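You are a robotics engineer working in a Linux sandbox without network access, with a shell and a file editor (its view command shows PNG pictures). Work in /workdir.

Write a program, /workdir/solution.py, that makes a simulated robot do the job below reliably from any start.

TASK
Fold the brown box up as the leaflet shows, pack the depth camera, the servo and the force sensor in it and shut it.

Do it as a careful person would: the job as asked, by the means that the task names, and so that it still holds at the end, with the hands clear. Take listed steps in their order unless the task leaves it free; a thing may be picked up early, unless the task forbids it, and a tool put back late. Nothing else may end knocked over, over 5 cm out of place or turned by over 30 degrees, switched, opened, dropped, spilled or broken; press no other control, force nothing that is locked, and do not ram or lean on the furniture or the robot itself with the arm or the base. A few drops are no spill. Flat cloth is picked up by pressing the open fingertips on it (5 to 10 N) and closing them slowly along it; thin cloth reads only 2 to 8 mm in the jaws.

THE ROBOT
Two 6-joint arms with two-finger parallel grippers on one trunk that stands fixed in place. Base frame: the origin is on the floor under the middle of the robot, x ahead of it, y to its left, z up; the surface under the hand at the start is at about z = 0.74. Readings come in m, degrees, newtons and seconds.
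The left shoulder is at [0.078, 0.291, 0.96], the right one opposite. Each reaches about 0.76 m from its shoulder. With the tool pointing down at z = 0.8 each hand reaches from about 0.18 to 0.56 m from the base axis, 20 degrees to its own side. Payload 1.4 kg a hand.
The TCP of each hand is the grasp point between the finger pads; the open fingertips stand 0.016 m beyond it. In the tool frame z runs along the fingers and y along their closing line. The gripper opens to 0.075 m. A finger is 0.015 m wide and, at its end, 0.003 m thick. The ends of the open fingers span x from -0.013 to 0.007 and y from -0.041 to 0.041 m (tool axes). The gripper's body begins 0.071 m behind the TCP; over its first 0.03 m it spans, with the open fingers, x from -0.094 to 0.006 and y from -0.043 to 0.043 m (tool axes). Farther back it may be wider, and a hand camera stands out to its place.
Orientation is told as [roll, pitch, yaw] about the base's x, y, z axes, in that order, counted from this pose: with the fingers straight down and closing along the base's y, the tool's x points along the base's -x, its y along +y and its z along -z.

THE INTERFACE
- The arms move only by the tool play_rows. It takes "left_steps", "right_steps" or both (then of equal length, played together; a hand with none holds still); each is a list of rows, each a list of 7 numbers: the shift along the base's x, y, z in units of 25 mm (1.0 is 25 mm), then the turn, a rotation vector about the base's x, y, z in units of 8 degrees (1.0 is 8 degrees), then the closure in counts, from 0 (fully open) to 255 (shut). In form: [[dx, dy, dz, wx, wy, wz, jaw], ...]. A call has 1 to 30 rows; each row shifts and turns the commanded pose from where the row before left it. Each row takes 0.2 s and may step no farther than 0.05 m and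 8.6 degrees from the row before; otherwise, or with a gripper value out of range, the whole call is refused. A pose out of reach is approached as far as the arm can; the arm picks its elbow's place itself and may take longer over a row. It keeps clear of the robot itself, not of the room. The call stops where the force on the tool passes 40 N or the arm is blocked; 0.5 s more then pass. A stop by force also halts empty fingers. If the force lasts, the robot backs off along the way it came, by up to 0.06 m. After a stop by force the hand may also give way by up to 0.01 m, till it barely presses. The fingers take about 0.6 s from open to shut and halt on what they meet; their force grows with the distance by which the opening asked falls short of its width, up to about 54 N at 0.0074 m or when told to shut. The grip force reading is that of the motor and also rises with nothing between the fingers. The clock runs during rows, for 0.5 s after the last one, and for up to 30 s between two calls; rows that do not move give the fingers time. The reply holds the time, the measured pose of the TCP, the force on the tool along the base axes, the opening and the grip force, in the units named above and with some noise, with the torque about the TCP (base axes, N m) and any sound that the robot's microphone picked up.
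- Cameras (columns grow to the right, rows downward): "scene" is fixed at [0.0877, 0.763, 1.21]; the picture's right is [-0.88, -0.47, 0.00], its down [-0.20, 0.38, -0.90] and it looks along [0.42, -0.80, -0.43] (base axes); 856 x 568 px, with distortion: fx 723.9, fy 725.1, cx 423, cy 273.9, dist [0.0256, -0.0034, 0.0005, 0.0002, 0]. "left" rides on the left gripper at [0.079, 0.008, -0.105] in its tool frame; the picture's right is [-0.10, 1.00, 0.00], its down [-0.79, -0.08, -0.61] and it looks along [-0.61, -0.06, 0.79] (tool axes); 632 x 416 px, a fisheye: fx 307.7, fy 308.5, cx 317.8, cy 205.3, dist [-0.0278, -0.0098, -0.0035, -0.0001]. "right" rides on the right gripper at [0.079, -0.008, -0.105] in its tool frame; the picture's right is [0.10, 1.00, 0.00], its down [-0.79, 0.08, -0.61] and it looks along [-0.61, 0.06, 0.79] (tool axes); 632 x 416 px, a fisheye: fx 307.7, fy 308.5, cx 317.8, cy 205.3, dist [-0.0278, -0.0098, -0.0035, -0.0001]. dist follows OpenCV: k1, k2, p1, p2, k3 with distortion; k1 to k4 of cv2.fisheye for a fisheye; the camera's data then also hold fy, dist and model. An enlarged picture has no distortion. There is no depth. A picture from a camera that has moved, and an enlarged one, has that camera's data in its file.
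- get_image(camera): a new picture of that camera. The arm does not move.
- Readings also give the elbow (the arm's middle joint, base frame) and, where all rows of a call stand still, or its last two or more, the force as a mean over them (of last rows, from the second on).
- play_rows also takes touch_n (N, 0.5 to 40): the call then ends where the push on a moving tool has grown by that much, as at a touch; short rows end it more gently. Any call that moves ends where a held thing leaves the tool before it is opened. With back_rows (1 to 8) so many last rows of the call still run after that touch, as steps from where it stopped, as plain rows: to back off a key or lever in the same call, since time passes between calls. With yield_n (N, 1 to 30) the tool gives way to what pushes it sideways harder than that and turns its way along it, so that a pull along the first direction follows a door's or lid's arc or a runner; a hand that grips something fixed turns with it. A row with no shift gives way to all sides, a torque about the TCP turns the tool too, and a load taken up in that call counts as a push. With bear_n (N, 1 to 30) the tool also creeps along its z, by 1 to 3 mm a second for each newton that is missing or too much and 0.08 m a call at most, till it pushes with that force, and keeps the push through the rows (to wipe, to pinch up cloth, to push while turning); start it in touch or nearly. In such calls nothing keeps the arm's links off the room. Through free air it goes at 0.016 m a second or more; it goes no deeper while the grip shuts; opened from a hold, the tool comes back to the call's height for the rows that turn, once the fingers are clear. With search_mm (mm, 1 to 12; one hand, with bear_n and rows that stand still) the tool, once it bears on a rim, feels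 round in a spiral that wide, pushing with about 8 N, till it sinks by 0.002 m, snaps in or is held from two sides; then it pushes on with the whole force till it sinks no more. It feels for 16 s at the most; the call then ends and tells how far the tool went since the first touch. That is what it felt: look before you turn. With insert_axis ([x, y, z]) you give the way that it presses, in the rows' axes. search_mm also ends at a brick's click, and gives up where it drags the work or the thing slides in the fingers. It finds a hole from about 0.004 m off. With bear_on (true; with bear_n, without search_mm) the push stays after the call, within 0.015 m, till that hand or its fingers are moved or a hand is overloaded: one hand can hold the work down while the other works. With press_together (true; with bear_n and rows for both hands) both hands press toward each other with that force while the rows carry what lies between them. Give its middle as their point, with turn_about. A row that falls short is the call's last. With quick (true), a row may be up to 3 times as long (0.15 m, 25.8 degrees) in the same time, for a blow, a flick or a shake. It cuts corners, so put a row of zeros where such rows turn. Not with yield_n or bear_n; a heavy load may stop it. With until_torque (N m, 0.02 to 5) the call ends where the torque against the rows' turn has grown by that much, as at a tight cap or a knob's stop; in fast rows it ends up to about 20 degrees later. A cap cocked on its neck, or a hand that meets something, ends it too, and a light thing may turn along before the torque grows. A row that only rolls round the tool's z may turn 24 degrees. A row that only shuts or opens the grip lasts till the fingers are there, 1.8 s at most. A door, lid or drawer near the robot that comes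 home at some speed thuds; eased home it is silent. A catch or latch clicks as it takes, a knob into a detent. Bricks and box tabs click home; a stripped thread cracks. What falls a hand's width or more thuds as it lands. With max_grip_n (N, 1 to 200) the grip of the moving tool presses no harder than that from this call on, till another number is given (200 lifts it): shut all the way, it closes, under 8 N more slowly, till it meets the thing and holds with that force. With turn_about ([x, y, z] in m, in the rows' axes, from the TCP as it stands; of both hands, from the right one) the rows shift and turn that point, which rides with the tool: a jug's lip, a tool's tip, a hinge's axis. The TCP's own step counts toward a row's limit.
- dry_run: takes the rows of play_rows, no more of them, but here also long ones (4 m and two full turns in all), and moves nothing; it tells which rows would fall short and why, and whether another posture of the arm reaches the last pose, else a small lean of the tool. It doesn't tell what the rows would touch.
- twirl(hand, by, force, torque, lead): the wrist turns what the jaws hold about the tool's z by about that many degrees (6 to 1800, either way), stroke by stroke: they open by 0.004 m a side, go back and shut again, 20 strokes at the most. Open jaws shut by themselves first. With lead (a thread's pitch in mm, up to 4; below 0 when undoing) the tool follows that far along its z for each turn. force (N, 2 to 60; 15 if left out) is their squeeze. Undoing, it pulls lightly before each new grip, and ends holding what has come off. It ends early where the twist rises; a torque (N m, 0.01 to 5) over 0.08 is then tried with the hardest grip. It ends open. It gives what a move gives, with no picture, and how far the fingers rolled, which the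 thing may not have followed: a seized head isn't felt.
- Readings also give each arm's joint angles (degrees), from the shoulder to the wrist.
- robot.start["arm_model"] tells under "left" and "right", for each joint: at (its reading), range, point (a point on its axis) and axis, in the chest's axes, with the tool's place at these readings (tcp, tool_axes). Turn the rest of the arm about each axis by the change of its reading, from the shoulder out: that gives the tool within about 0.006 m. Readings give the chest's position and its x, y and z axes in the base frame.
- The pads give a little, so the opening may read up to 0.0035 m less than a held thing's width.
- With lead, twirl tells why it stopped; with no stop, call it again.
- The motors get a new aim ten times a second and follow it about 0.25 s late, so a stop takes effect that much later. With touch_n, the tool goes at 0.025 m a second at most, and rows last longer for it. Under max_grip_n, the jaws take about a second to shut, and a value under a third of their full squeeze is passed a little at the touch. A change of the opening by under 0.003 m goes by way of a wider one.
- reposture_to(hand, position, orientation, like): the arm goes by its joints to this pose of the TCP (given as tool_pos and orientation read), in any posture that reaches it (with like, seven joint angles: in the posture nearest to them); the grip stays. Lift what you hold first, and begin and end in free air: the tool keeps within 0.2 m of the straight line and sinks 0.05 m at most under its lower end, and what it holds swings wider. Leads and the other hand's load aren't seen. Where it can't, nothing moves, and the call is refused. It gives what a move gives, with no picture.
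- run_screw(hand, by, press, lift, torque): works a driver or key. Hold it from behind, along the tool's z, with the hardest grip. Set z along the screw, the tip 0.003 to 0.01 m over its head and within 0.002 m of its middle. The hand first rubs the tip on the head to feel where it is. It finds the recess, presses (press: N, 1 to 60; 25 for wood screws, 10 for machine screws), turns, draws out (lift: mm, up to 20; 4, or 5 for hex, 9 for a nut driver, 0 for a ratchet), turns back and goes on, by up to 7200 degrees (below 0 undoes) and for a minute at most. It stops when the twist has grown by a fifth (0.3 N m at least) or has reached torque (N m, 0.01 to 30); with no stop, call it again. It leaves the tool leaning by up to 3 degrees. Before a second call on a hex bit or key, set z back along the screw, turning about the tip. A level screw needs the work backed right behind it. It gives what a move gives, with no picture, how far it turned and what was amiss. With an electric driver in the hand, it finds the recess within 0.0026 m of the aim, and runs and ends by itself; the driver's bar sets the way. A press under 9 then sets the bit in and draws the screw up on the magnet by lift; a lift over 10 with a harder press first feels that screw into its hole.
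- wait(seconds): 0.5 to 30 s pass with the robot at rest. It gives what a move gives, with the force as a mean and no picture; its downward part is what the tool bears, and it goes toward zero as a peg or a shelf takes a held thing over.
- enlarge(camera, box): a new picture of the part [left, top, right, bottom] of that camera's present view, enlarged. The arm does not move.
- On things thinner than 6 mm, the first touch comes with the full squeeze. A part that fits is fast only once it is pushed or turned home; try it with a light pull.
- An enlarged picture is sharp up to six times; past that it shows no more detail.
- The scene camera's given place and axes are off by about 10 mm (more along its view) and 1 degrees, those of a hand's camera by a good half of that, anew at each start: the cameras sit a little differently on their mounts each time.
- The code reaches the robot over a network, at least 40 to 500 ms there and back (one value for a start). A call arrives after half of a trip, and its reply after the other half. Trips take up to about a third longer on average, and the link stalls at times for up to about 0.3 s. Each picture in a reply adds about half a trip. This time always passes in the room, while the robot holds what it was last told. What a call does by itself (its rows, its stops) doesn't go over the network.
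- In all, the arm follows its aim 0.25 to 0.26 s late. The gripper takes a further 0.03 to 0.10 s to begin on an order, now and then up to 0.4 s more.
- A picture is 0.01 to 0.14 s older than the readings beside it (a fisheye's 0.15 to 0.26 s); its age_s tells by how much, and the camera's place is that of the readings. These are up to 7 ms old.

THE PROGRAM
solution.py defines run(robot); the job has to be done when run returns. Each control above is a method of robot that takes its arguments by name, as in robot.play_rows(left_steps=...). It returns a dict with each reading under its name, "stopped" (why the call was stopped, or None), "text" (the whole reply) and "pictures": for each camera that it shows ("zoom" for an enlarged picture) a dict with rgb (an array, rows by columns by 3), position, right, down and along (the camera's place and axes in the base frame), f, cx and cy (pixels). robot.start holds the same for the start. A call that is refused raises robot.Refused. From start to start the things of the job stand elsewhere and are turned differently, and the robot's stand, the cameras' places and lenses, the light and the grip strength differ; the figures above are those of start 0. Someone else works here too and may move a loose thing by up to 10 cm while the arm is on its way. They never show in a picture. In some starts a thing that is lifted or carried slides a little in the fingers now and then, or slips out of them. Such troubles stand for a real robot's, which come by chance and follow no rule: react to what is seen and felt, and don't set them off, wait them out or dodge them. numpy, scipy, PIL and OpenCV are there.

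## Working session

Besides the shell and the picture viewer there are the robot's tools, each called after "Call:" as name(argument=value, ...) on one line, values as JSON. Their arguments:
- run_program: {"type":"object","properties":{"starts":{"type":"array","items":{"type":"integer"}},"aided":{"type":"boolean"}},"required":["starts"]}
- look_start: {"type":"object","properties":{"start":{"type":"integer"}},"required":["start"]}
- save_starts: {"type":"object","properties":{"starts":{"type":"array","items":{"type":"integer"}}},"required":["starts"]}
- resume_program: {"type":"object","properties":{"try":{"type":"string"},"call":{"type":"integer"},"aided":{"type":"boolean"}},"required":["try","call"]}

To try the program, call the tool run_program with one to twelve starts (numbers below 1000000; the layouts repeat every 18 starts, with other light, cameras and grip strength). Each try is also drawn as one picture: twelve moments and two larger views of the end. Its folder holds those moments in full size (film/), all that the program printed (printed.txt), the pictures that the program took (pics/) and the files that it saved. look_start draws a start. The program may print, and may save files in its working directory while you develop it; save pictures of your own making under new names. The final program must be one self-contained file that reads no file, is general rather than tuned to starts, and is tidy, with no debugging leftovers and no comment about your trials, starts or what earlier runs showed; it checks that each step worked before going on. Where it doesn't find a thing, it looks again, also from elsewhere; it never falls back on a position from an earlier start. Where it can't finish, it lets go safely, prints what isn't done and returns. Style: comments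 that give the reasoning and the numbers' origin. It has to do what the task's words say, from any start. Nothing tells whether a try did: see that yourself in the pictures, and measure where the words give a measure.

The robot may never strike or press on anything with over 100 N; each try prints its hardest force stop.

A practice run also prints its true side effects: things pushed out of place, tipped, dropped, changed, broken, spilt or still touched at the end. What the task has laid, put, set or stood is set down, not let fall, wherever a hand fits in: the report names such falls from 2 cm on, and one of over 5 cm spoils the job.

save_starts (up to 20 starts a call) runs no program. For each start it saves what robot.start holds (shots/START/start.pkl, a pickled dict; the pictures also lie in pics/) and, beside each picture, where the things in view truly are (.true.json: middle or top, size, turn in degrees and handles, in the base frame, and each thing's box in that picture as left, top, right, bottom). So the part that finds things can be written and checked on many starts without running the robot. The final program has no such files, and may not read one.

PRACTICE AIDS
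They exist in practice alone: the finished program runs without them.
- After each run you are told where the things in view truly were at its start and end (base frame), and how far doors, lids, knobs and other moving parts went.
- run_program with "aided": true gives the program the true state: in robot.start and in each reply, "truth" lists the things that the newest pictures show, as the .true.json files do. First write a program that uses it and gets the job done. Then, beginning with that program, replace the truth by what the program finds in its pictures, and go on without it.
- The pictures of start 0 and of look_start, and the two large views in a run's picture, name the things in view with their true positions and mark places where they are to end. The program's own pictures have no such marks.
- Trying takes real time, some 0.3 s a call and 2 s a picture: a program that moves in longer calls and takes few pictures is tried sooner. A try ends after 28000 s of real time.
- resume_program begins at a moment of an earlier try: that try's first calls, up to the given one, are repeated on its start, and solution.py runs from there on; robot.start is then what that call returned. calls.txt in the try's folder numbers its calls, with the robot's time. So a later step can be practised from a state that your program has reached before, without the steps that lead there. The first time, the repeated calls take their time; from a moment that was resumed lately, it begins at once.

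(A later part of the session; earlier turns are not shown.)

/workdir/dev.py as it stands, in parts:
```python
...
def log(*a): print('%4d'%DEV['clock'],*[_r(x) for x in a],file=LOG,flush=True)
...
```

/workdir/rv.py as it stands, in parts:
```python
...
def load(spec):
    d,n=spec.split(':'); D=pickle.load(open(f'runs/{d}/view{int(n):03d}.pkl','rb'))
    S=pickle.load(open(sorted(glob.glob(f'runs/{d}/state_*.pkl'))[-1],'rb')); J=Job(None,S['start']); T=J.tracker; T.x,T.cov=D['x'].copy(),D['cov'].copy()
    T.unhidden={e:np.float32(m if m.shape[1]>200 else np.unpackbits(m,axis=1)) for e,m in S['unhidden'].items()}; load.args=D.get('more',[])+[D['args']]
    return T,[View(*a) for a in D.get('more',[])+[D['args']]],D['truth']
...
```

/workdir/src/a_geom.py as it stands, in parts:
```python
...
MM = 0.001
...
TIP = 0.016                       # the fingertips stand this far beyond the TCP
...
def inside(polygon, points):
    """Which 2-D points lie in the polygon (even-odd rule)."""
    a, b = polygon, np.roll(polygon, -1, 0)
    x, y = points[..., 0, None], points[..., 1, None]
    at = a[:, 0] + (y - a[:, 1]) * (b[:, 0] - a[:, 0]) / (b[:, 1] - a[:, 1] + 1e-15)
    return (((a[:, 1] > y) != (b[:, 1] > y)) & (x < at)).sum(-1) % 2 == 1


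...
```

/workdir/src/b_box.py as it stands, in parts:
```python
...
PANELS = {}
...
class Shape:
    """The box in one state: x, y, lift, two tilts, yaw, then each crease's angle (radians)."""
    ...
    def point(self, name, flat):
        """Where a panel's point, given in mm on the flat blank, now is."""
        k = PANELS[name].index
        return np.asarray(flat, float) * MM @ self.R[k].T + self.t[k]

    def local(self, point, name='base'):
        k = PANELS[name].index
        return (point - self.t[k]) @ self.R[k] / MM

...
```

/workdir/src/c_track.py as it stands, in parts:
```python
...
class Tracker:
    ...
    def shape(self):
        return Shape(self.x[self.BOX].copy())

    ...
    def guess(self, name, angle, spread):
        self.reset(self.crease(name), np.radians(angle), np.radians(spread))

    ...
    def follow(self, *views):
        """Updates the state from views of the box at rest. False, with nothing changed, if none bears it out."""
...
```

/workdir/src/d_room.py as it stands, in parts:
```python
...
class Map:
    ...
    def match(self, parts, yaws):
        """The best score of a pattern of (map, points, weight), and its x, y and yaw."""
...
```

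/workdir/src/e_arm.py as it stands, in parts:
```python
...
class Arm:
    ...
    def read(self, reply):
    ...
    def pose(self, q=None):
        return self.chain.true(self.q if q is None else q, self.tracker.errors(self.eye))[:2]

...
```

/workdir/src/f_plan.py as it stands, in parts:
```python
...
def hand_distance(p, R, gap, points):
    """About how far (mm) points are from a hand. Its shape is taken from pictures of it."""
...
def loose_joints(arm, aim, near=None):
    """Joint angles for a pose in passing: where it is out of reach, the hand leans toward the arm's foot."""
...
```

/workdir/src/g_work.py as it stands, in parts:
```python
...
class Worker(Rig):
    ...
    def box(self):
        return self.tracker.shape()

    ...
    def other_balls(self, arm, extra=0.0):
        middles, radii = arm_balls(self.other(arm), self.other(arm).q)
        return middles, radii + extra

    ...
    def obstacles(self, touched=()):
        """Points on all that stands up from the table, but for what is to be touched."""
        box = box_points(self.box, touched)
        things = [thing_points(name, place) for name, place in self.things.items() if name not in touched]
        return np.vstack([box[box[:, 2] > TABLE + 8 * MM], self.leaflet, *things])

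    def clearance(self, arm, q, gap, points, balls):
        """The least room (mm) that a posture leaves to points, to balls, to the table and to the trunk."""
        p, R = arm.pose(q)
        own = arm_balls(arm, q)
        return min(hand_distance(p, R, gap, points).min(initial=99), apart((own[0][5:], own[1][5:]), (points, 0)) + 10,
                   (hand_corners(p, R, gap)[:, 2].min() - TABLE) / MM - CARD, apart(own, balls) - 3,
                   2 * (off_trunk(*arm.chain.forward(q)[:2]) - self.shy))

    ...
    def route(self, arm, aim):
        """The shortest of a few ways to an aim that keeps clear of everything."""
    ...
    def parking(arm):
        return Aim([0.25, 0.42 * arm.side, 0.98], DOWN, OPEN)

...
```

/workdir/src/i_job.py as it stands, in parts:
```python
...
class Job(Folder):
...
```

View /workdir/v/leaf.jpg

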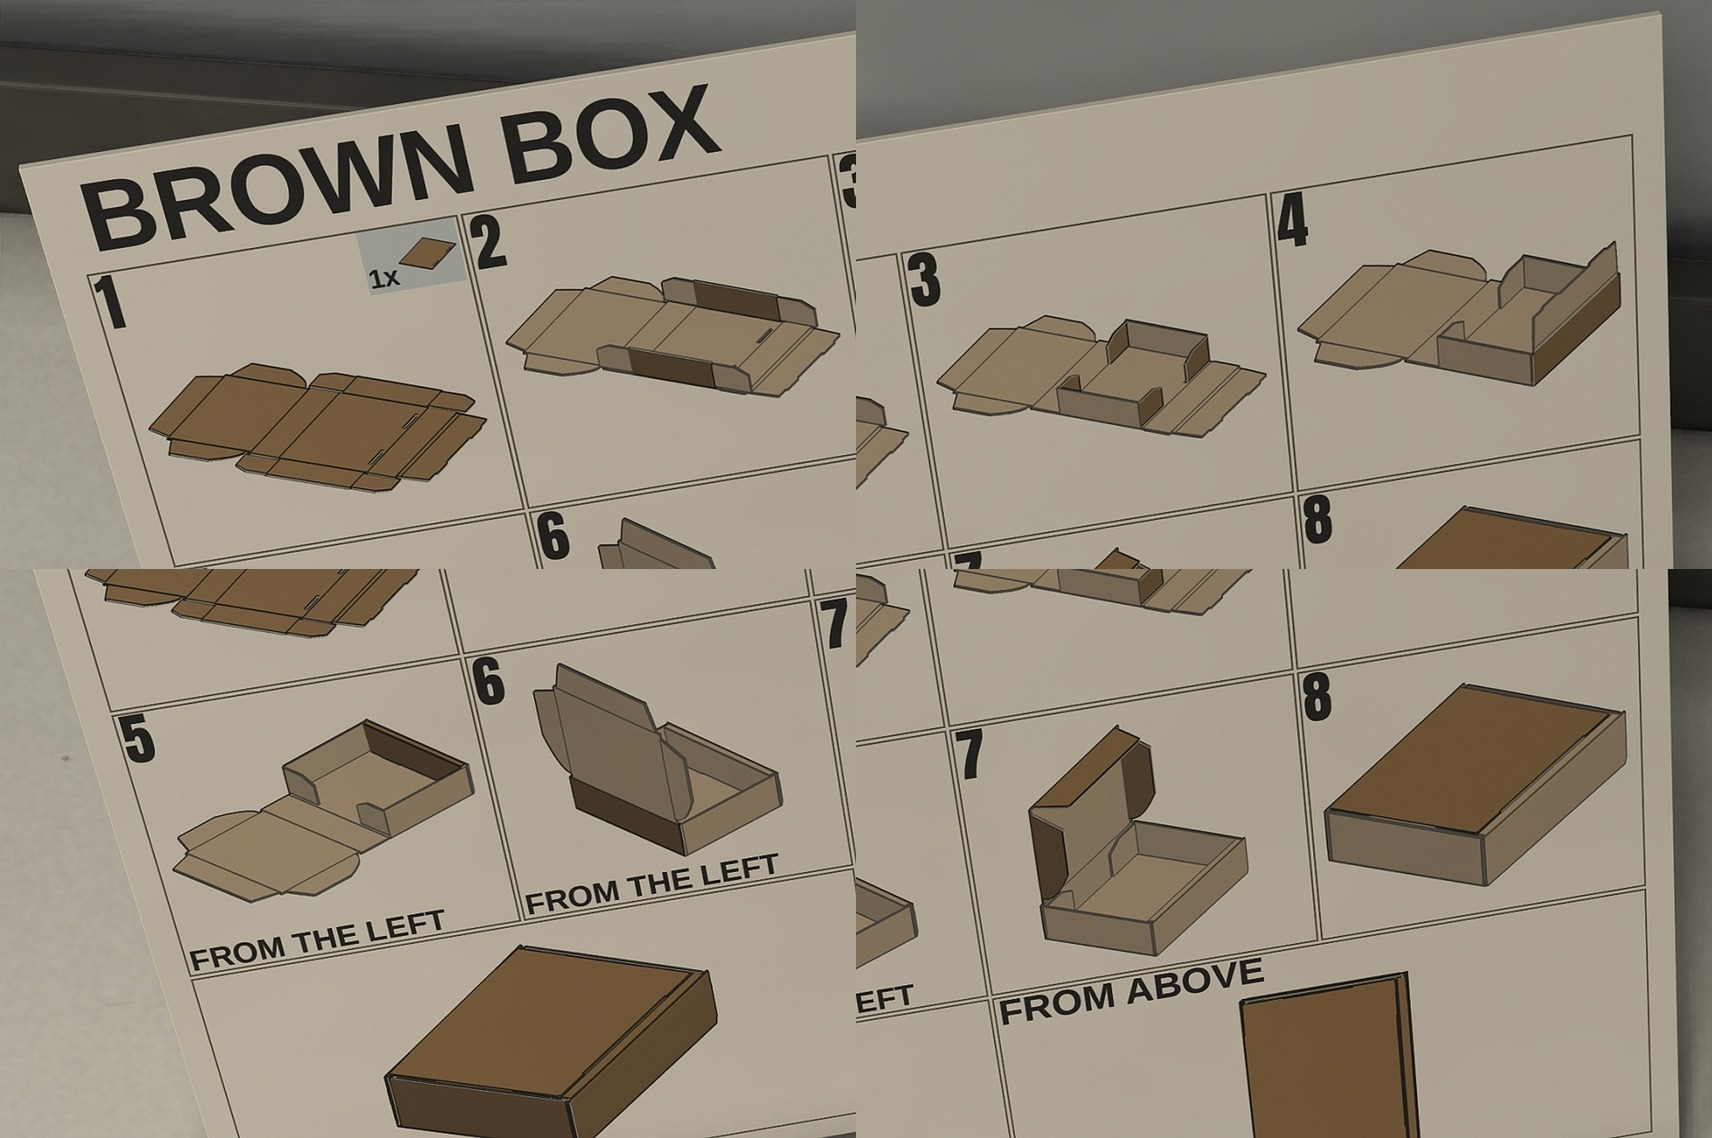

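```bash
cd /workdir && grep -h -A1 -E "BITE (\[wing|flap)" runs/072_*/log.txt | grep -v '^--' | paste - - | awk '{print $3,$4,$5,$8,$9,$10,$11,$12,$13,$14}' | sed -E 's/ (153|161|102) / /; s/[0-9]+ bite//; s/bite//' | awk '{print $1,$2,$3,$4,$5}' | sort | uniq -c | sort -k2 | head -40; grep -h -E "STAGE|RAISE_BACK" runs/072_start100/log.txt; awk '/RAISE_BACK/{f=1} f' runs/072_start100/log.txt | head -40 | cut -c1-170
```

```text
      3 [wing -1] left [-1 0
      1 [wing -1] right [-1 0
     18 [wing -1] right [-1 10
      3 [wing -1] right [-1 20
     16 [wing -1] right [1 0
      3 [wing 1] left [1 0
      3 [wing 1] right [-1 -10
     28 [wing 1] right [-1 0
      3 [wing 1] right [1 0
      5 [wing 1] right [1 10
      1 flap 1089 right [-1 0
      1 flap 1131 right [-1 10
      1 flap 1133 right [-1 0
      1 flap 1169 right [-1 10
      1 flap 1174 right [-1 0
      1 flap 1177 right [-1 0
      1 flap 1210 left [1 0
      1 flap 1213 right [-1 0
      1 flap 1213 right [-1 10
      1 flap 1258 left [1 10
      1 flap 1258 right [-1 10
      1 flap 1311 left [1 0
      1 flap 1311 right [-1 0
      1 flap 1319 right [-1 10
      1 flap 1334 right [-1 0
      1 flap 1346 right [-1 10
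      1 flap 1365 right [-1 10
      1 flap 1374 right [-1 10
      1 flap 1397 right [-1 10
      1 flap 1417 right [-1 0
      1 flap 1419 right [-1 0
      1 flap 1423 right [-1 10
      1 flap 1471 right [-1 10
      1 flap 1472 right [-1 10
      1 flap 1557 right [-1 10
      1 flap 1606 right [-1 10
      1 flap 1833 right [-1 10
      1 flap 1887 right [-1 20
      1 flap 1943 right [-1 10
   0 STAGE lay_out 0
 119 STAGE sides 119.1
 480 STAGE ears 480.1
 669 STAGE front_wall 669.5
 832 STAGE inner_wall 832.9
 905 STAGE wings 905.7
1368 STAGE back_wall 1368.8
1399 RAISE_BACK
1496 STAGE contents 1496.5
1626 STAGE lid 1626.6
1755 STAGE end 1755.3
1399 RAISE_BACK
1421    . travel r [187 469 225] [4 -2 2] g 74.8 0 
1423   use raise_back left [1 0] [3 27.7 64.5] 0s
1426    . travel l [1 -68 79] [-0 -1 2] g 30.1 0 
1427   look 115 L 193/215 [397 63 185] [2 -4 -0]  to=83/80!
1428    . settle l [2 -67 75] [2 -1 0] g 30.1 0 
1429   use raise_back right [-1 0] [3 19.5 23.9] 0s
1431    . raise_back l [2 -66 37] [-0 0 2] g 30.1 0 
1432    . raise_back l [0 -66 37] [-2 1 2] g 9 34 
1435    . travel r [3 309 50] [-5 2 2] g 38.9 0 
1437    . settle r [-0 305 51] [-1 1 0] g 0 0 
1441    . raise_back l [1 -81 34] [5 1 7] g 9 34 
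1447    . raise_back r [3 136 128] [1 0 -4] g 0 0 ba=11 li=8
1448    . raise_back l [1 -78 34] [-3 2 7] g 8.9 36 r [5 131 125] [-2 -1 -4] g 0 0 to=82 in=99 ba=20
1449    . raise_back l [1 -74 35] [-3 2 7] g 8.9 36 r [7 123 116] [1 -3 -1] g 0 0 ba=39
1451    . raise_back l [1 -69 35] [-2 2 10] g 8.9 36 r [6 108 106] [-5 -3 -0] g 0 0 ba=59
1453    . raise_back r [3 56 112] [-5 -4 0] g 0 0 ba=89 be+=90
1463    . raise_back r [1 238 103] [-6 1 2] g 0 0 li=1
1464    . raise_back l [-1 -71 34] [-4 1 -1] g 25 0 
1466    . raise_back l [-4 -68 102] [1 0 -2] g 25 0 
1469    . travel l [112 -370 224] [3 1 2] g 25 0 ba=42 be+=88
1474    . travel r [187 468 223] [4 -1 2] g 0 0 
1477    . tour l [59 -184 265] [-3 2 -4] g 74.8 0 r [104 300 264] [-5 -0 -3] g 74.7 0 
1483    . tour l [39 -212 246] [4 -1 3] g 74.8 0 r [88 328 245] [4 -1 1] g 74.7 0 
1488    . tour l [-14 -176 247] [-5 2 -2] g 74.8 0 r [24 306 245] [-6 -2 -3] g 74.7 0 
1495    . tour l [-13 -117 227] [-4 3 -2] g 74.8 0 r [10 159 223] [5 2 1] g 74.7 0 
1496   look 116 L 105/123,190/203,167/196,190/192,18/23,28/30,205/223,276/319 [397 65 185] [1 -5 -1]  li=0/0 fl=65/64 be+=90/88 w+=91/89 be-=91/88? w-=91/90
1496   thing 123 depth camera 0.89 [412 -328 100] [-4 -7 1]
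1496   thing 123 servo 0.85 [588 244 120] [6 -5 3]
1496   thing 123 force sensor 0.84 [448 320 0] [6 -4 -25]
1496 STAGE contents 1496.5
1496 PACK force sensor
1496   use carry left [0 0 f] [0 24 10] 0s
1521    . travel r [195 470 225] [4 -1 2] g 74.7 0 
1527    . travel l [-73 -250 81] [-1 -0 2] g 74.8 0 
1528   thing 124 force sensor 0.98 [448 318 0] [6 -6 -25]
1529    . settle l [-73 -248 76] [3 -0 1] g 74.8 0 
1534    . carry l [-73 -247 9] [-0 -0 2] g 74.8 0 
1536    . carry l [-73 -247 7] [-2 0 2] g 46.8 27 
1540    . carry l [39 -12 74] [-4 3 0] g 46.8 27 
```

```bash
cd /workdir && for d in runs/072_* runs/071_*; do echo -n "$d: "; awk '/RAISE_BACK/{f=1} /TUCK_FLAP/{f=0} f' $d/log.txt | grep -oE "^ *[0-9]+ .* ba=[0-9/]+" | awk '{n=split($NF,a,/[=\/]/); printf "%s:%s ", $1, a[n]}' | cut -c1-230; echo; done
cat > t22.py <<'E'
exec(''.join(open('src/'+f).read() for f in ('a_geom.py','b_box.py')))
grid=np.mgrid[-140:140:2,-170:280:2,1:2].reshape(3,-1).T
for back in (25,30,35,40,45,50):
  for wing,flap in ((0,0),(90,60)):
    st=np.zeros(5+len(PANELS))
    A={'front':89.4,'top':83,'inner':96,'back':back,'flap':flap}
    for s in(1,-1): A.update({('side',s):89,('front ear',s):90,('back ear',s):88,('wing',s):wing})
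    for n,a in A.items(): st[5+PANELS[n].index]=np.radians(a)
    S=Shape(st); P=np.vstack([S.point(n,grid[inside(p.outline,grid*MM)]) for n,p in PANELS.items()])
    c=S.local(P.mean(0),'back'); print(back,wing,(c-[0,69.1,0]).round(1),np.degrees(np.arctan2(c[1]-69.1,c[2])).round())
E
python3 t22.py
```

```text
runs/072_start100: 1447:11 1448:20 1449:39 1451:59 1453:89 1469:42 1639:42 

runs/072_start101: 1612:11 1613:22 1614:40 1616:59 1619:89 1635:42 1902:42 

runs/072_start102: 1687:11 1688:22 1690:41 1691:60 1693:90 1710:44 1900:44 

runs/072_start104: 1634:12 1635:22 1637:40 1638:60 1641:88 1657:43 1846:43 

runs/072_start105: 1784:12 1785:26 1787:44 1788:64 1791:91 1808:43 1987:43 

runs/072_start107: 2064:11 2065:19 2066:38 2068:59 2071:90 2088:42 2281:42 

runs/072_start90: 1690:11 1691:23 1692:41 1694:61 1696:90 1712:44 1899:39 1900:39 1930:91 

runs/072_start91: 1851:12 1853:22 1854:41 1856:59 1859:89 1876:42 2089:42 

runs/072_start92: 1476:12 1477:26 1478:44 1480:63 1482:90 1499:44 1677:44 

runs/072_start93: 1437:12 1439:24 1440:41 1441:62 1444:90 1461:44 1625:38 1626:38 1658:91 

runs/072_start97: 1718:12 1719:24 1721:42 1722:63 1725:90 1743:45 1938:45 

runs/072_start98: 2341:12 2342:25 2344:42 2346:61 2349:89 2366:44 2578:36 2580:36 2616:91 

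runs/071_start73: 1725:12 1726:26 1728:44 1729:64 1732:90 1749:44 2043:85 2051:90 2077:87 2079:85 2103:87 

runs/071_start74: 1852:12 1854:24 1856:44 1858:64 1861:91 1879:45 2152:85 2163:90 2180:85 2355:83 2357:83 2357:83 2388:84 2394:87 2422:58 2458:52 2530:52 2594:72 2603:72 2603:72 2615:52 2716:66 2726:66 2731:52 2771:52 2837:66 2846:66 2854:52 

runs/071_start75: 1641:11 1643:22 1644:40 1646:62 1649:91 1666:44 1848:38 1849:38 1849:38 1941:91 1959:85 1969:87 2222:85 2244:51 2409:80 2418:80 2427:52 

runs/071_start76: 1637:11 1639:21 1640:39 1642:60 1644:90 1661:44 

runs/071_start77: 1951:12 1953:24 1954:43 1955:63 1958:91 1975:44 2213:88 2215:85 2222:90 2236:86 2279:89 2292:83 2293:83 2323:85 

runs/071_start78: 1455:11 1456:22 1457:42 1458:62 1461:90 1477:44 

runs/071_start80: 1963:11 1964:21 1966:39 1967:60 1970:90 1986:42 2171:34 2172:34 2172:34 2266:91 2285:85 2291:88 2293:90 2314:86 2338:90 2340:88 

runs/071_start81: 1696:11 1698:21 1699:40 1701:61 1703:90 1720:43 1889:36 1890:36 1890:36 1975:91 

runs/071_start83: 1642:12 1644:22 1645:41 1647:62 1649:90 1666:44 1816:42 1899:85 1925:86 1950:90 1952:86 

runs/071_start84: 1914:11 1915:17 1917:35 1918:55 1921:86 1937:40 1962:40 2180:86 2188:90 2202:86 2292:89 2306:83 2308:83 2308:83 2331:86 2362:84 2363:84 2363:84 2369:82 2379:82 2387:84 2389:81 2395:76 2415:51 2566:68 2575:68 2575:68 2586:53 2669:6

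runs/071_start85: 1764:11 1766:23 1767:41 1769:62 1772:90 1790:43 2084:85 2091:88 2093:86 2099:88 2146:90 2153:87 

runs/071_start88: 2068:12 2070:23 2071:40 2073:60 2076:90 2093:43 2398:86 

25 0 [-0.  -1.8 30.9] -3.0
25 90 [ 0.  -2.3 32.8] -4.0
30 0 [-0.   0.9 34.6] 2.0
30 90 [ 0.   0.5 36.5] 1.0
35 0 [-0.   4.  38.1] 6.0
35 90 [ 0.   3.5 40. ] 5.0
40 0 [-0.   7.3 41.2] 10.0
40 90 [ 0.   6.9 43.1] 9.0
45 0 [-0.  10.9 44.1] 14.0
45 90 [ 0.  10.5 46. ] 13.0
50 0 [-0.  14.8 46.6] 18.0
50 90 [ 0.  14.3 48.5] 16.0
```

```bash
cd /workdir && cat > t23.py <<'E'
import pickle,glob,re,sys
for run in sys.argv[1:]:
    L=open(f'runs/{run}/log.txt').read(); L=L[L.index('RAISE_BACK'):]; L=L[:L.index('SHUT')+900]; out=[]
    for l in L.split('\n'):
        m=re.match(r' *(\d+) +(look|thing) (\d+)',l)
        if 'PACK' in l: out.append(l.split()[2])
        if m:
            try: t=pickle.load(open(f'runs/{run}/view{int(m[3]):03d}.pkl','rb'))['truth']['back wall']
            except Exception: continue
            out.append('%s:%.1f%s'%(m[1],t['now'],'?'*t['old']))
    print(run,*dict.fromkeys(out))
E
python3 t23.py 072_start90 072_start93 072_start98 072_start100 071_start80 071_start81
```

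```text
072_start90 1670:-0.0 1735:43.9? force 1766:43.9 1780:43.9 1791:43.9 servo 1796:43.9 1812:43.9 1824:43.9 depth 1835:43.9 1851:43.9 1855:43.9 1876:43.9 1889:43.9 1900:38.7
072_start93 1415:-0.0 1484:44.0 force 1515:44.0 1530:44.0 1540:44.0 servo 1546:44.0? 1560:44.0 1572:44.0 depth 1581:44.0 1604:44.0 1615:44.0 1626:37.9
072_start98 2313:0.0 2398:44.2 force 2430:44.2 2449:44.2 2464:44.2 servo 2470:44.2? 2491:44.2 2504:44.2 depth 2517:44.2 2551:44.1 2566:44.1 2580:35.9
072_start100 1427:-0.0 1496:42.1 force 1528:42.1 1542:42.1 1552:42.1 servo 1558:42.1 1574:42.1 1586:42.1 depth 1597:42.1 1617:42.1 1626:42.1 1639:42.1 1671:90.6
071_start80 1937:-0.0 2014:42.2 force 2044:42.2 2059:42.2 2072:42.2 servo 2077:42.2 2094:42.2 2105:42.2 depth 2117:42.2 2150:42.2 2160:42.2 2172:33.9
071_start81 1677:-0.0 1744:42.8? force 1773:42.8 1788:42.8 1799:42.8 servo 1805:42.8 1819:42.8 1831:42.8 depth 1843:42.8 1868:42.8 1879:42.8 1890:36.5
```

```bash
cd /workdir; for s in 90 98 100; do awk '/PACK depth/{f=1} f' runs/072_start$s/log.txt | head -22 | cut -c1-150; echo; done; cat off.py | head -40
```

```text
1824 PACK depth camera
1824   use carry right [0 40 f] [9.8 31.9 7.5] 1s
1830    . travel l [125 -352 224] [1 1 1] g 74.8 0 
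1834    . travel r [-33 444 64] [-0 -0 2] g 74.6 0 
1835   thing 151 depth camera 0.85 [512 -332 36] [3 -1 2]
1837    . settle r [-34 443 63] [2 -2 -0] g 74.6 0 
1838    . settle r [-33 441 62] [4 -2 -1] g 74.6 0 
1840    . settle r [-33 441 63] [4 -2 -2] g 74.6 0 
1844    . carry r [-79 414 21] [-2 -2 9] g 52.1 1 
1847    . carry r [-75 416 15] [-1 -0 5] g 0.3 0 
1848    . carry r [-75 417 16] [-2 0 1] g 11.2 0 
1850    . carry r [-80 419 107] [-0 0 -4] g 74.9 0 
1851   look 152 R 180/197 [402 83 -174] [1 2 1]  to=83/80! in=96/99!
1851   thing 152 depth camera 0.70 [492 -315 36] [15 5 2]
1851 PACK depth camera
1851   use carry right [0 15 f] [9.3 16 5.3] 1s
1854    . travel r [-43 415 81] [-6 0 1] g 74.9 0 
1855   thing 153 depth camera 0.79 [484 -323 32] [7 -3 -2]
1859    . settle r [-21 419 74] [5 -0 -1] g 74.9 0 
1860    . settle r [-23 420 75] [4 0 -1] g 74.9 0 
1865    . carry r [-39 411 10] [-4 0 2] g 52 0 
1867    . carry r [-41 412 10] [-2 -0 1] g 25.5 26 

2504 PACK depth camera
2504   use carry right [180 40 f] [12.5 16.7 5.7] 1s
2510    . travel l [119 -363 224] [2 1 1] g 74.8 0 
2516    . travel r [-154 372 66] [-6 -1 1] g 75 0 
2517   thing 171 depth camera 0.94 [640 -314 136] [-1 3 1]
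2526    . settle r [-160 371 64] [-5 -2 1] g 75 0 
2529    . settle r [-163 373 64] [-6 -2 2] g 75 0 
2531    . settle r [-163 374 64] [0 -1 2] g 75 0 
2535    . carry r [-190 410 10] [-8 -1 2] g 57.2 0 
2538    . carry r [-190 410 9] [-2 0 1] g 25.1 28 
2550    . carry r [3 37 71] [2 5 -2] g 25.1 28 
2551   look 172 R 172/190 [406 76 -173] [2 2 -1]  be+=93/87! w+=96/88!
2553    . settle r [-0 33 73] [1 2 1] g 25 28 
2556    . settle r [1 33 72] [1 2 0] g 25 28 
2558    . settle r [1 33 72] [-4 -6 1] g 25 28 
2561    . carry r [-1 30 13] [-1 -4 4] g 25.1 27 
2563    . carry r [-1 30 12] [-2 -3 3] g 36.3 0 
2565    . carry r [-4 28 104] [0 0 -3] g 74.8 0 
2566   look 173 R 177/182 [405 75 -173] [1 1 -1]  be+=93/87! w+=96/88!
2566   thing 173 depth camera 0.96 [418 46 8] [5 2 0]
2566 STAGE lid 2566.9
2566 SHUT

1586 PACK depth camera
1586   use carry right [180 15 f] [6.6 18.9 7.1] 0s
1591    . travel l [115 -369 225] [3 0 1] g 74.4 0 
1596    . travel r [28 376 77] [-1 -0 2] g 74.7 0 
1597   thing 130 depth camera 0.94 [412 -324 100] [-4 -3 1]
1601    . settle r [23 370 76] [-3 -0 2] g 74.7 0 
1606    . carry r [20 388 9] [-0 -0 2] g 53.3 0 
1608    . carry r [20 389 9] [-0 1 2] g 25.3 26 
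1616    . carry r [-1 35 71] [-6 -5 -1] g 25.3 26 
1617   look 131 R 137/144 [399 65 186] [3 -5 -0] 
1618    . settle r [0 33 71] [-6 -5 -0] g 25.3 26 
1622    . carry r [3 36 12] [-5 -6 6] g 25.3 26 
1623    . carry r [1 35 11] [-1 -1 3] g 36.2 0 
1625    . carry r [3 38 100] [0 1 -3] g 74.9 0 
1626   look 132 R 141/154 [400 64 185] [4 -6 -1] 
1626   thing 132 depth camera 0.88 [402 28 4] [4 -5 -2]
1626 STAGE lid 1626.6
1626 SHUT
1626   use folding_lid right [-1 0] [0 20.4 20.7] 0s
1626   use tucking left [-1 0] [3 30 41.9] 0s
1633    . travel r [199 469 226] [2 -1 1] g 74.9 0 
1638    . travel l [3 -70 78] [0 0 2] g 0 23 

# offline helpers
import pickle,sys,time,glob,json
for f in sorted(glob.glob('/workdir/src/*.py')): exec(compile(open(f).read(),f,'exec'))
np.set_printoptions(precision=2,suppress=True,linewidth=200)
NAMES={'front wall':'front','wall top':'top','inner wall':'inner','back wall':'back','lid':'lid','lid flap':'flap'}
for _s,_n in ((1,'right'),(-1,'left')):
    for _a,_b in (('side','side'),('front ear','front ear'),('back ear','back ear'),('lid wing','wing')): NAMES[_n+' '+_a]=(_b,_s)
def true_state(T):
    b=T['brown box']; x=np.zeros(5+len(PANELS)); x[:2]=b['centre'][:2]; x[5]=np.radians(b['yaw'])
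    for k,n in NAMES.items():
        if k in T: x[5+PANELS[n].index]=np.radians(T[k]['now'])
    return x
def draw(T,v,x,found=None,keep0=None,text=''):
    im=np.uint8(np.clip(v.rgb[...,::-1]*(1-.3*(1-v.free[...,None])*[0,1,1]),0,255)).copy(); keep,at=T.expect(v,x)[:2]
    ok=set(keep0[found]) if found is not None else set()
    for k,p in zip(keep,at): cv2.circle(im,tuple(np.int32(p*4)),4,(0,255,0) if k in ok else (255,0,255),-1,shift=2)
    cv2.putText(im,text,(4,18),0,.6,(0,255,255),2); return im
def sheet(ims,cols=3,f='v/a.jpg',w=None):
    ims=[cv2.resize(i,(w,w*i.shape[0]//i.shape[1]),interpolation=cv2.INTER_AREA) if w else i for i in ims]
    while len(ims)%cols: ims.append(ims[0]*0)
    cv2.imwrite(f,np.vstack([np.hstack(ims[i:i+cols]) for i in range(0,len(ims),cols)]))
```

```bash
cd /workdir && cat > t24.py <<'E'
exec(open('off.py').read())
def load(run,t):
    D=pickle.load(open(f'runs/{run}/state_{t}.pkl','rb')); job=Job(None,D['start']); T=job.tracker
    T.x,T.cov,T.unhidden=D['x'],D['cov'],{e:np.float32(np.unpackbits(m,axis=1)) for e,m in D['unhidden'].items()}; job.__dict__.update(D['job']); T.fixed=D['fixed']; return job,D
if __name__=='__main__':
  for run,t,n in (('072_start98',2566,173),('072_start100',1626,132),('072_start93',1615,None),('072_start90',1889,None)):
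    job,D=load(run,t); import re
    n=n or int(re.findall(r'%d +look (\d+)'%t,open(f'runs/{run}/log.txt').read())[-1])
    arm=job.arms[1]; arm.q=pickle.load(open(f'runs/{run}/view{n:03d}.pkl','rb'))['args'][2]; job.arms[0].q=loose_joints(job.arms[0],job.parking(job.arms[0]))
    way=job.route(arm,job.parking(arm)); P=job.obstacles(); print(run,len(way))
    for q in [arm.q]+[w[0] for w in way[:9]]:
        p,R=arm.pose(q); print(job.box.local(p+R[:,2]*TIP).round(),(R[:,2]@job.box.R[0]).round(2),(R[:,0]@job.box.R[0]).round(2),round(job.clearance(arm,q,75,P,job.other_balls(arm))),round(hand_distance(p,R,75,P).min()))
E
python3 t24.py
```

```text
072_start98 12
[ -2.  29. 103.] [-0.64 -0.   -0.77] [ 0.77 -0.   -0.64] 43 43
[-16.  85. 113.] [-0.6   0.06 -0.8 ] [ 0.8   0.02 -0.6 ] 27 27
[-22. 141. 123.] [-0.54  0.11 -0.83] [ 0.84  0.03 -0.54] -4 -4
[-20. 195. 134.] [-0.48  0.16 -0.86] [ 0.87  0.03 -0.48] 26 26
[-11. 246. 144.] [-0.42  0.19 -0.89] [ 0.91  0.02 -0.42] 10 10
[  4. 294. 155.] [-0.35  0.2  -0.91] [ 0.94  0.01 -0.35] 46 46
[ 25. 337. 165.] [-0.28  0.21 -0.94] [ 0.96 -0.   -0.29] 90 90
[ 52. 375. 176.] [-0.22  0.2  -0.96] [ 0.97 -0.02 -0.23] 99 130
[ 82. 407. 186.] [-0.16  0.18 -0.97] [ 0.99 -0.05 -0.17] 99 162
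[114. 433. 196.] [-0.1   0.15 -0.98] [ 0.99 -0.07 -0.11] 99 187
072_start100 18
[  6.  39. 101.] [-0.25  0.02 -0.97] [ 0.97  0.   -0.25] 51 51
[  5.  38. 129.] [-0.25  0.02 -0.97] [ 0.97  0.   -0.25] 65 65
[  6.  39. 158.] [-0.25  0.02 -0.97] [ 0.97  0.   -0.25] 79 79
[  4.  37. 177.] [-0.25  0.02 -0.97] [ 0.97  0.   -0.25] 86 86
[  4.  37. 196.] [-0.25  0.02 -0.97] [ 0.97  0.   -0.25] 91 91
[  6.  39. 214.] [-0.25  0.02 -0.97] [ 0.97  0.   -0.25] 93 93
[ -9.  93. 223.] [-0.22  0.04 -0.97] [ 0.98 -0.   -0.22] 60 60
[-16. 148. 230.] [-0.2   0.06 -0.98] [ 0.98 -0.01 -0.2 ] 66 66
[-15. 202. 236.] [-0.17  0.07 -0.98] [ 0.99 -0.02 -0.17] 70 70
[ -6. 253. 240.] [-0.14  0.08 -0.99] [ 0.99 -0.02 -0.14] 71 71
072_start93 18
[-0. 37. 98.] [-0.25  0.01 -0.97] [ 0.97 -0.01 -0.25] 50 50
[ -2.  36. 127.] [-0.25  0.01 -0.97] [ 0.97 -0.01 -0.25] 64 64
[ -0.  37. 156.] [-0.25  0.01 -0.97] [ 0.97 -0.01 -0.25] 81 81
[ -2.  35. 176.] [-0.25  0.01 -0.97] [ 0.97 -0.01 -0.25] 89 89
[ -2.  35. 196.] [-0.25  0.01 -0.97] [ 0.97 -0.01 -0.25] 97 97
[ -0.  37. 215.] [-0.25  0.01 -0.97] [ 0.97 -0.01 -0.25] 99 100
[-14.  91. 222.] [-0.23  0.03 -0.97] [ 0.97 -0.01 -0.23] 54 54
[-19. 145. 229.] [-0.2   0.05 -0.98] [ 0.98 -0.01 -0.2 ] 60 60
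[-17. 198. 235.] [-0.17  0.07 -0.98] [ 0.98 -0.02 -0.18] 63 63
[ -7. 248. 239.] [-0.15  0.07 -0.99] [ 0.99 -0.03 -0.15] 66 66
072_start90 11
[  3.  39. 106.] [-0.25  0.01 -0.97] [ 0.97 -0.   -0.25] 55 55
[-12.  96. 124.] [-0.23  0.03 -0.97] [ 0.97 -0.01 -0.23] 32 32
[-19. 153. 141.] [-0.2   0.05 -0.98] [ 0.98 -0.01 -0.2 ] 7 7
[-17. 209. 157.] [-0.17  0.07 -0.98] [ 0.98 -0.02 -0.17] 11 11
[ -7. 262. 171.] [-0.14  0.08 -0.99] [ 0.99 -0.02 -0.15] 34 34
[  9. 311. 183.] [-0.12  0.08 -0.99] [ 0.99 -0.03 -0.12] 71 71
[ 32. 355. 194.] [-0.09  0.08 -0.99] [ 0.99 -0.04 -0.09] 99 111
[ 59. 394. 204.] [-0.06  0.07 -1.  ] [ 1.   -0.05 -0.07] 99 147
[ 91. 427. 211.] [-0.04  0.06 -1.  ] [ 1.   -0.06 -0.05] 99 177
[126. 452. 217.] [-0.02  0.04 -1.  ] [ 1.   -0.07 -0.03] 99 202
```

```bash
cd /workdir && for s in 90 98; do awk '/TUCK_FLAP/{f=1} f' runs/072_start$s/log.txt | grep -v -E "tour|thing" | cut -c1-150; echo; done; ./bt '072_start107' | cut -c1-220 | head -16
```

```text
1935 TUCK_FLAP <<run_path>.Action object at 0x7f89ffaf7230> <<run_path>.Aim object at 0x7f89ff966c50> <<run_path>.Aim object at 0x7f89ff966cd0>
1937    . tuck_flap l [-3 -83 82] [-5 1 -0] g 0 34 fl=56
1939    . settle l [-1 -87 81] [-5 2 -0] g 0 34 
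1940    . settle l [0 -88 80] [0 1 1] g 0 34 
1942    . tuck_flap l [-0 -80 80] [-6 2 0] g 0 34 
1946    . tuck_flap l [1 -53 54] [0 2 2] g 0 34 r [1 43 54] [-5 -4 1] g 70.6 0 ba=84 li=71 fl=99
1948    . settle l [1 -53 53] [-6 3 1] g 0 33 
1950    . settle l [1 -53 53] [-3 1 1] g 0 34 
1954    . tuck_flap r [-1 45 44] [-5 -5 5] g 53.8 2 ba=86 li=84
1955   look 158 L 89/109 [406 77 -175] [5 -4 -0]  li=79/84! fl=92/96!
1957    . tuck_flap r [2 43 50] [5 2 -2] g 71 0 li=87 fl=91
1959    . settle l [-2 -54 52] [-2 4 -1] g 0 33 
1963    . tuck_flap r [-3 48 41] [-6 -5 4] g 53.8 2 li=89 fl=89
1964   look 159 L 88/108 [409 71 -175] [6 -5 -0]  li=78/89! fl=92/89
1967    . tuck_flap r [4 39 50] [6 2 -2] g 71 0 
1968    . settle l [-0 -56 53] [-4 4 1] g 0 34 
1972    . tuck_flap r [-0 43 41] [-5 -4 2] g 52.5 1 
1973   look 160 L 93/110 [412 71 -175] [6 -4 -0]  li=78/90! fl=93/89!
1975    . tuck_flap r [7 39 50] [6 2 -2] g 71.3 0 
1980    . tuck_flap r [-2 40 41] [0 -0 1] g 53.4 0 
1981   look 161 L 98/107 [413 80 -174] [6 -3 -0]  li=78/90! fl=94/88!
1983    . tuck_flap r [7 45 52] [6 2 -1] g 71.3 0 
1985    . tuck_flap l [4 -80 55] [4 -2 -2] g 0 34 
1989    . shut r [6 45 52] [1 0 -1] g 71.3 0 
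1991    . shut l [4 -114 85] [4 0 -3] g 0 34 
1992   look 162 L 145/159 [413 82 -174] [7 -2 -0]  li=95/91! fl=60/88!
1995    . shut r [5 95 103] [1 1 -2] g 74.2 0 
1998    . travel l [119 -350 221] [3 2 2] g 0 34 
2003    . travel r [204 486 228] [2 -2 2] g 74.2 0 
2023   look 163 L 187/216,162/205,184/192,182/222,0/0,38/46,197/209,186/200 [412 82 -174] [6 -2 -0]  li=88/91 fl=114/88! be+=81/89? w+=109/88! be-=82/
2023 STAGE end 2023.2
2046    . travel l [126 -352 223] [3 3 2] g 74.8 0 
2051    . travel r [208 486 229] [3 -1 1] g 74.2 0 
2052 DONE

2623 TUCK_FLAP <<run_path>.Action object at 0x7f51cbf16f20> <<run_path>.Aim object at 0x7f51cbf77450> <<run_path>.Aim object at 0x7f51cbf77a50>
2626    . tuck_flap l [3 -80 84] [-5 2 -0] g 0 34 fl=58
2628    . settle l [3 -85 83] [1 -0 1] g 0 35 
2631    . settle l [2 -87 80] [-2 0 1] g 0 35 
2633    . tuck_flap l [-3 -79 80] [-5 2 0] g 0 34 
2637    . tuck_flap l [0 -53 52] [-0 1 3] g 0 35 r [-5 40 56] [-5 -4 2] g 71.1 0 ba=87 li=67 fl=102
2640    . settle l [0 -53 51] [5 0 -1] g 0 34 
2642    . settle l [-1 -54 51] [3 -1 -1] g 0 35 
2647    . tuck_flap r [-7 39 51] [-4 -7 12] g 53.4 3 ba=90 fl=108
2648   look 176 L 84/98 [407 66 -173] [1 -3 -0]  li=75/70! fl=93/108!
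2651    . tuck_flap r [-5 45 48] [6 2 -2] g 70.5 1 ba=86 li=79 fl=92
2653    . settle l [-1 -51 53] [-0 3 -2] g 0 34 fl=98
2658    . tuck_flap r [-8 45 46] [-6 -6 6] g 54.1 3 li=82 fl=103
2659   look 177 L 92/99 [409 63 -172] [1 -3 -0]  li=80/83 fl=94/102! be+=93/89!
2662    . tuck_flap r [-1 43 47] [5 2 -2] g 70.6 1 li=84 fl=91
2664    . settle l [-0 -53 53] [-4 6 1] g 0 34 
2667    . settle l [-0 -52 53] [1 4 1] g 0 34 
2671    . tuck_flap r [-6 48 42] [-6 -7 4] g 53.2 3 li=88
2672   look 178 L 85/103 [413 58 -171] [2 -2 -1]  li=78/88! fl=93/90! be+=93/89!
2675    . tuck_flap r [1 40 46] [5 1 -3] g 71.7 2 
2678    . settle l [1 -55 53] [-5 6 2] g 0 34 
2683    . tuck_flap r [-3 42 39] [0 -2 3] g 53.8 1 li=91 fl=88
2684   look 179 L 83/101 [415 59 -169] [1 -1 -0]  li=77/91! fl=94/88! be+=93/89! w+=93/88!
2687    . tuck_flap r [3 36 49] [4 2 -2] g 70.9 0 
2689    . tuck_flap l [1 -82 56] [5 -2 -1] g 0 34 
2694    . shut r [2 36 49] [2 1 -2] g 70.5 0 
2696    . shut l [-4 -118 87] [0 1 -4] g 0 34 
2697   look 180 L 144/155 [417 64 -169] [2 -1 0]  li=94/92 fl=59/88! be+=93/89! w+=93/88!
2701    . shut r [4 85 102] [3 2 -2] g 74.7 0 
2705    . travel l [93 -381 222] [0 -0 -3] g 0 34 
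2710    . travel r [250 437 224] [2 -1 2] g 74.7 0 
2738   look 181 L 22/36,201/230,174/208,160/255,0/0,21/33,200/245,219/257 [414 65 -169] [-1 -0 0]  li=88/92! fl=61/88! be+=80/89! w+=111/88? be-=82/89
2738 STAGE end 2738.4
2760    . travel l [97 -380 223] [0 -1 -1] g 75 0 
2766    . travel r [252 440 227] [4 -1 2] g 74.7 0 
2768 DONE

== 072_start107
169 BITE [side 1] l[-1 0 45 32]: 47/2(19) 46/10 42/32>4 42/31>9 42/31>13 42/30>18 41/31>22 41/30>26 42/30>31 42/29(18)>35
218 BITE [side 1] l[-1 0 45 32]: 48/8 42/19>20 41/19>24 41/19>28 41/18>32 41/20>36 41/20>40 40/18>44 40/19>49 32/29>53
268 BITE [side 1] l[-1 0 45 32]: 47/11 38/19>33 38/18>38 38/19>42 37/18>46 37/20>51 37/18>55 35/18>61 30/19>69 2/30(17)>116
320 BITE [side 1] l[-1 10 0 29]: 66/1(19) 62/2(19)>71 50/1>91 50/0>94 47/4>107 44/2>116 40/1>124 37/0>130 32/1>135 26/5(17)>138 27/1(17)
371 BITE [side 1] l[-1 10 45 29]: 60/1(19) 57/1(18)>82 52/4>96 48/5>118 50/0>104 44/0>122 41/0>130 38/0>135 32/5(19)>138 28/5(19)>140 28/5(19)
422 BITE [side -1] l[-1 -10 -45 44]: 48/2 46/7 42/8 38/14>5 38/14>11 35/0>0
461 BITE [side -1] l[-1 -10 -45 44]: 48/3 45/6 42/0
496 BITE [side -1] l[-1 -10 -45 44]: 48/1 46/6 43/14 35/0
533 BITE [side -1] l[-1 -10 -45 44]: 49/3 45/3 43/10 39/13>7 36/0>0
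572 BITE [side -1] l[-1 -10 -45 44]: 48/3 46/6 42/6 35/0(19)
609 BITE [side -1] l[-1 0 -45 50]: 49/5 47/14 35/0
643 BITE [side -1] l[-1 0 -45 50]: 48/1 46/8 44/7 39/6(18) 36/0
674 BITE [side -1] l[-1 0 -45 50]: 48/4 46/5 44/18 39/19>7 39/19>15 39/20>22 39/19(19)>29 39/19(18)>35 39/18(16)>42 38/13(14)>48 38/13(16)>54
723 BITE [side -1] l[1 20 -45 50]: 46/9 39/18>33 39/18>40 39/20>46 38/20>53 37/19(19)>60 35/19(19)>68 31/20>78 24/20>90 2/29(12)>137
778 BITE [side -1] l[1 10 -45 29]: 57/1 54/1 49/0>90 48/0>96 46/0>102 44/0>108 41/0>120 37/0>129 34/0>131 27/4(17)>138 27/2(14)
```

```bash
cd /workdir && for d in runs/072_*; do echo -n "${d#runs/072_start}: "; awk '/TUCK_FLAP/{f=1} f' $d/log.txt | grep -E "look|press_lid|PRESS" | sed -E 's/.*press_lid.*/P/; s/.* look ([0-9]+) .* li=([0-9/]+).*/\1:\2/; s/.* look ([0-9]+) .*/\1/' | uniq | tr '\n' ' '; echo; done; cat rv.py; python3 rv.py 072_start90:160 072_start90:162 072_start98:179 072_start98:176
```

```text
100: 135:82/83 P 136:91/93 137:93/93 
101: 148:72/69 149:83/84 P 150:91/93 151:89/93 
102: 151:86/86 P 152:94/93 153:89/93 
104: 141:79/85 142:78/88 143:78/90 144:78/92 145:93/92 146:94/92 
105: 152:77/75 153:88/88 P 154:94/93 155:95/93 
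107: 182:77/75 183:78/90 184:78/92 185:78/93 186:92/93 187:94/93 
90: 158:79/84 159:78/89 160:78/90 161:78/90 162:95/91 163:88/91 
91: 139:69/68 140:75/67 141:77/75 142:81/82 P 143:94/93 144:93/93 
92: 137:75/73 138:84/84 P 139:94/93 140:95/93 
93: 138:84/84 P 139:91/93 140:88/93 
97: 135:77/73 136:80/86 137:78/91 138:78/93 139:91/93 140:89/93 
98: 176:75/70 177:80/83 178:78/88 179:77/91 180:94/92 181:88/92 
# rv.py RUN_startN:view ... : redo follow offline, draw to v/a.jpg
from off import *
def load(spec):
    d,n=spec.split(':'); D=pickle.load(open(f'runs/{d}/view{int(n):03d}.pkl','rb'))
    S=pickle.load(open(sorted(glob.glob(f'runs/{d}/state_*.pkl'))[-1],'rb')); J=Job(None,S['start']); T=J.tracker; T.x,T.cov=D['x'].copy(),D['cov'].copy()
    T.unhidden={e:np.float32(m if m.shape[1]>200 else np.unpackbits(m,axis=1)) for e,m in S['unhidden'].items()}; load.args=D.get('more',[])+[D['args']]
    return T,[View(*a) for a in D.get('more',[])+[D['args']]],D['truth']
def errs(T,x,tr):
    S=Shape(x[T.BOX]); b=tr['brown box']
    return np.r_[(x[T.PLACE][:2]-b['centre'][:2])*1e3,(np.degrees(x[T.PLACE][2])-b['yaw']+180)%360-180].round(),['%s=%.0f/%.0f%s'%(n,S.angle[PANELS[n].index],tr[k]['now'],'?'*tr[k]['old']) for k,n in NAMES.items() if k in tr and abs(S.angle[PANELS[n].index]-tr[k]['now'])>2.5]
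if __name__=='__main__':
    ims=[]
    for spec in sys.argv[1:]:
        T,vs,tr=load(spec); ok=T.follow(*vs); print(spec,ok,*errs(T,vs[-1].last[0],tr))
        for v in vs[-2:]:
            x,keep,found,outer=v.last; ims.append(draw(T,v,x,found,keep,spec+' %d/%d'%(found[outer].sum(),outer.sum())))
    sheet(ims,min(2,len(ims)))
072_start90:160 True [ 6. -4. -0.] ['lid=78/90', 'flap=93/89']
072_start90:162 True [ 7. -2. -0.] ['lid=95/91', 'flap=60/88']
072_start98:179 True [ 1. -1. -0.] ['lid=77/91', 'flap=94/88', "('back ear', 1)=93/89", "('wing', 1)=93/88"]
072_start98:176 True [ 1. -3. -0.] ['lid=75/70', 'flap=93/108', "('back ear', 1)=93/90", "('wing', 1)=93/88?"]
```

View /workdir/v/a.jpg

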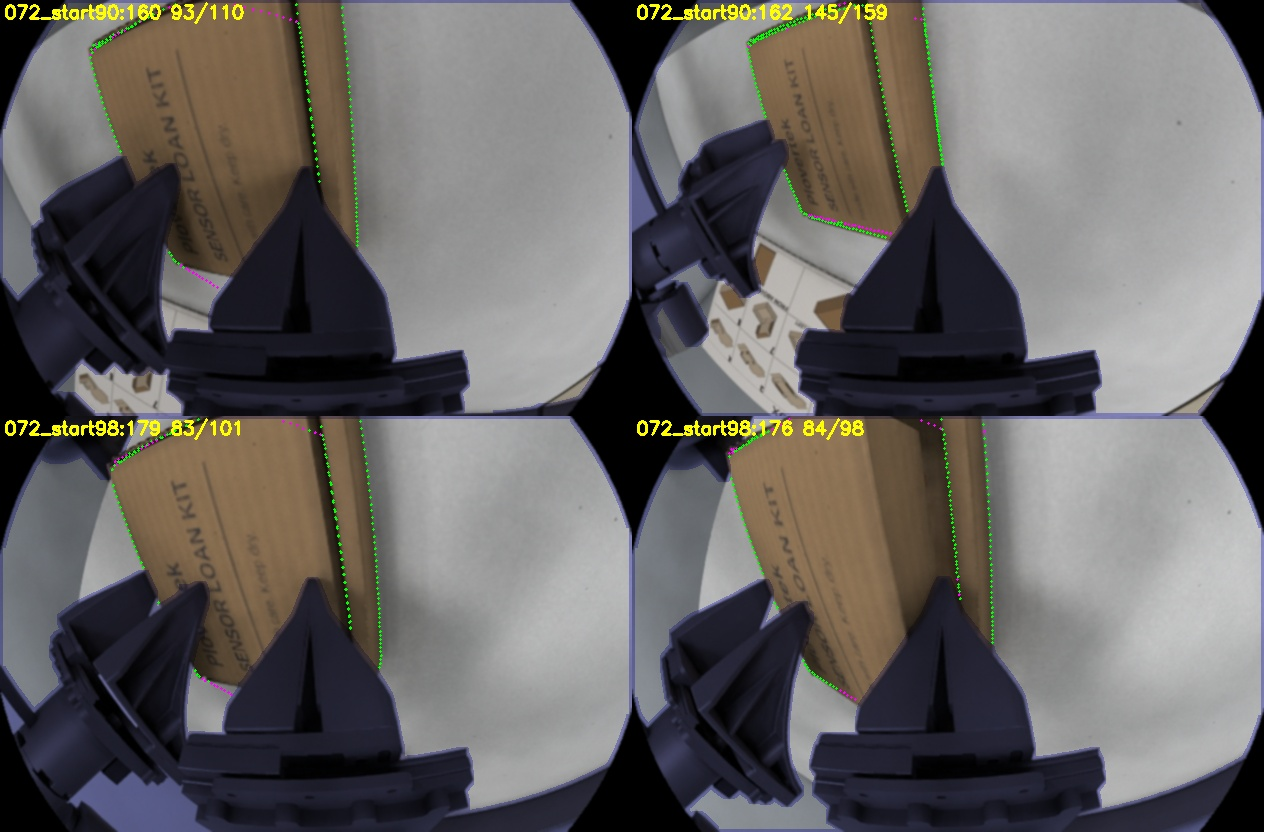

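```bash
cd /workdir && cat > t25.py <<'E'
from rv import *
import re
for d in sorted(glob.glob('runs/072_*')):
    L=open(d+'/log.txt').read(); L=L[L.index('TUCK_FLAP'):].split('\n'); out=[]
    for a,b in zip(L,L[1:]):
        m=re.match(r' *\d+ +look (\d+)',b)
        if m and '. tuck_flap' in a:
            r=[]
            for sp in (4,6):
                T,vs,tr=load(d[5:]+':'+m[1]); T.guess('flap',93,sp); ok=T.follow(*vs); A=T.shape().angle
                r.append('%.0f'%(A[PANELS['lid'].index]+A[PANELS['back'].index])+'x'*(not ok))
            out.append('>'.join(r)+'/%.0f'%(tr['lid']['now']+tr['back wall']['now']))
    print(d[9:],*out,flush=True)
E
python3 t25.py
```

```text
start100 169>170/169
start101 161>160/160 170>170/170
start102 172>172/172
start104 165>171/171 165>174/175 164>176/177 165>175/179
start105 165>165/165 175>175/175
start107 165>166/165 165>178/177 165>164/179 165>164/180
start90 165>171/171 164>176/176 164>176/177 165>174/178
start91 156>156/157 163>158/158 165>165/164 168>168/168
start92 164>164/163 170>171/170
start93 171>171/170
start97 163>163/163 165>171/172 166>177/178 166>177/180
start98 163>160/160 167>169/169 165>175/174 165>173/178
```

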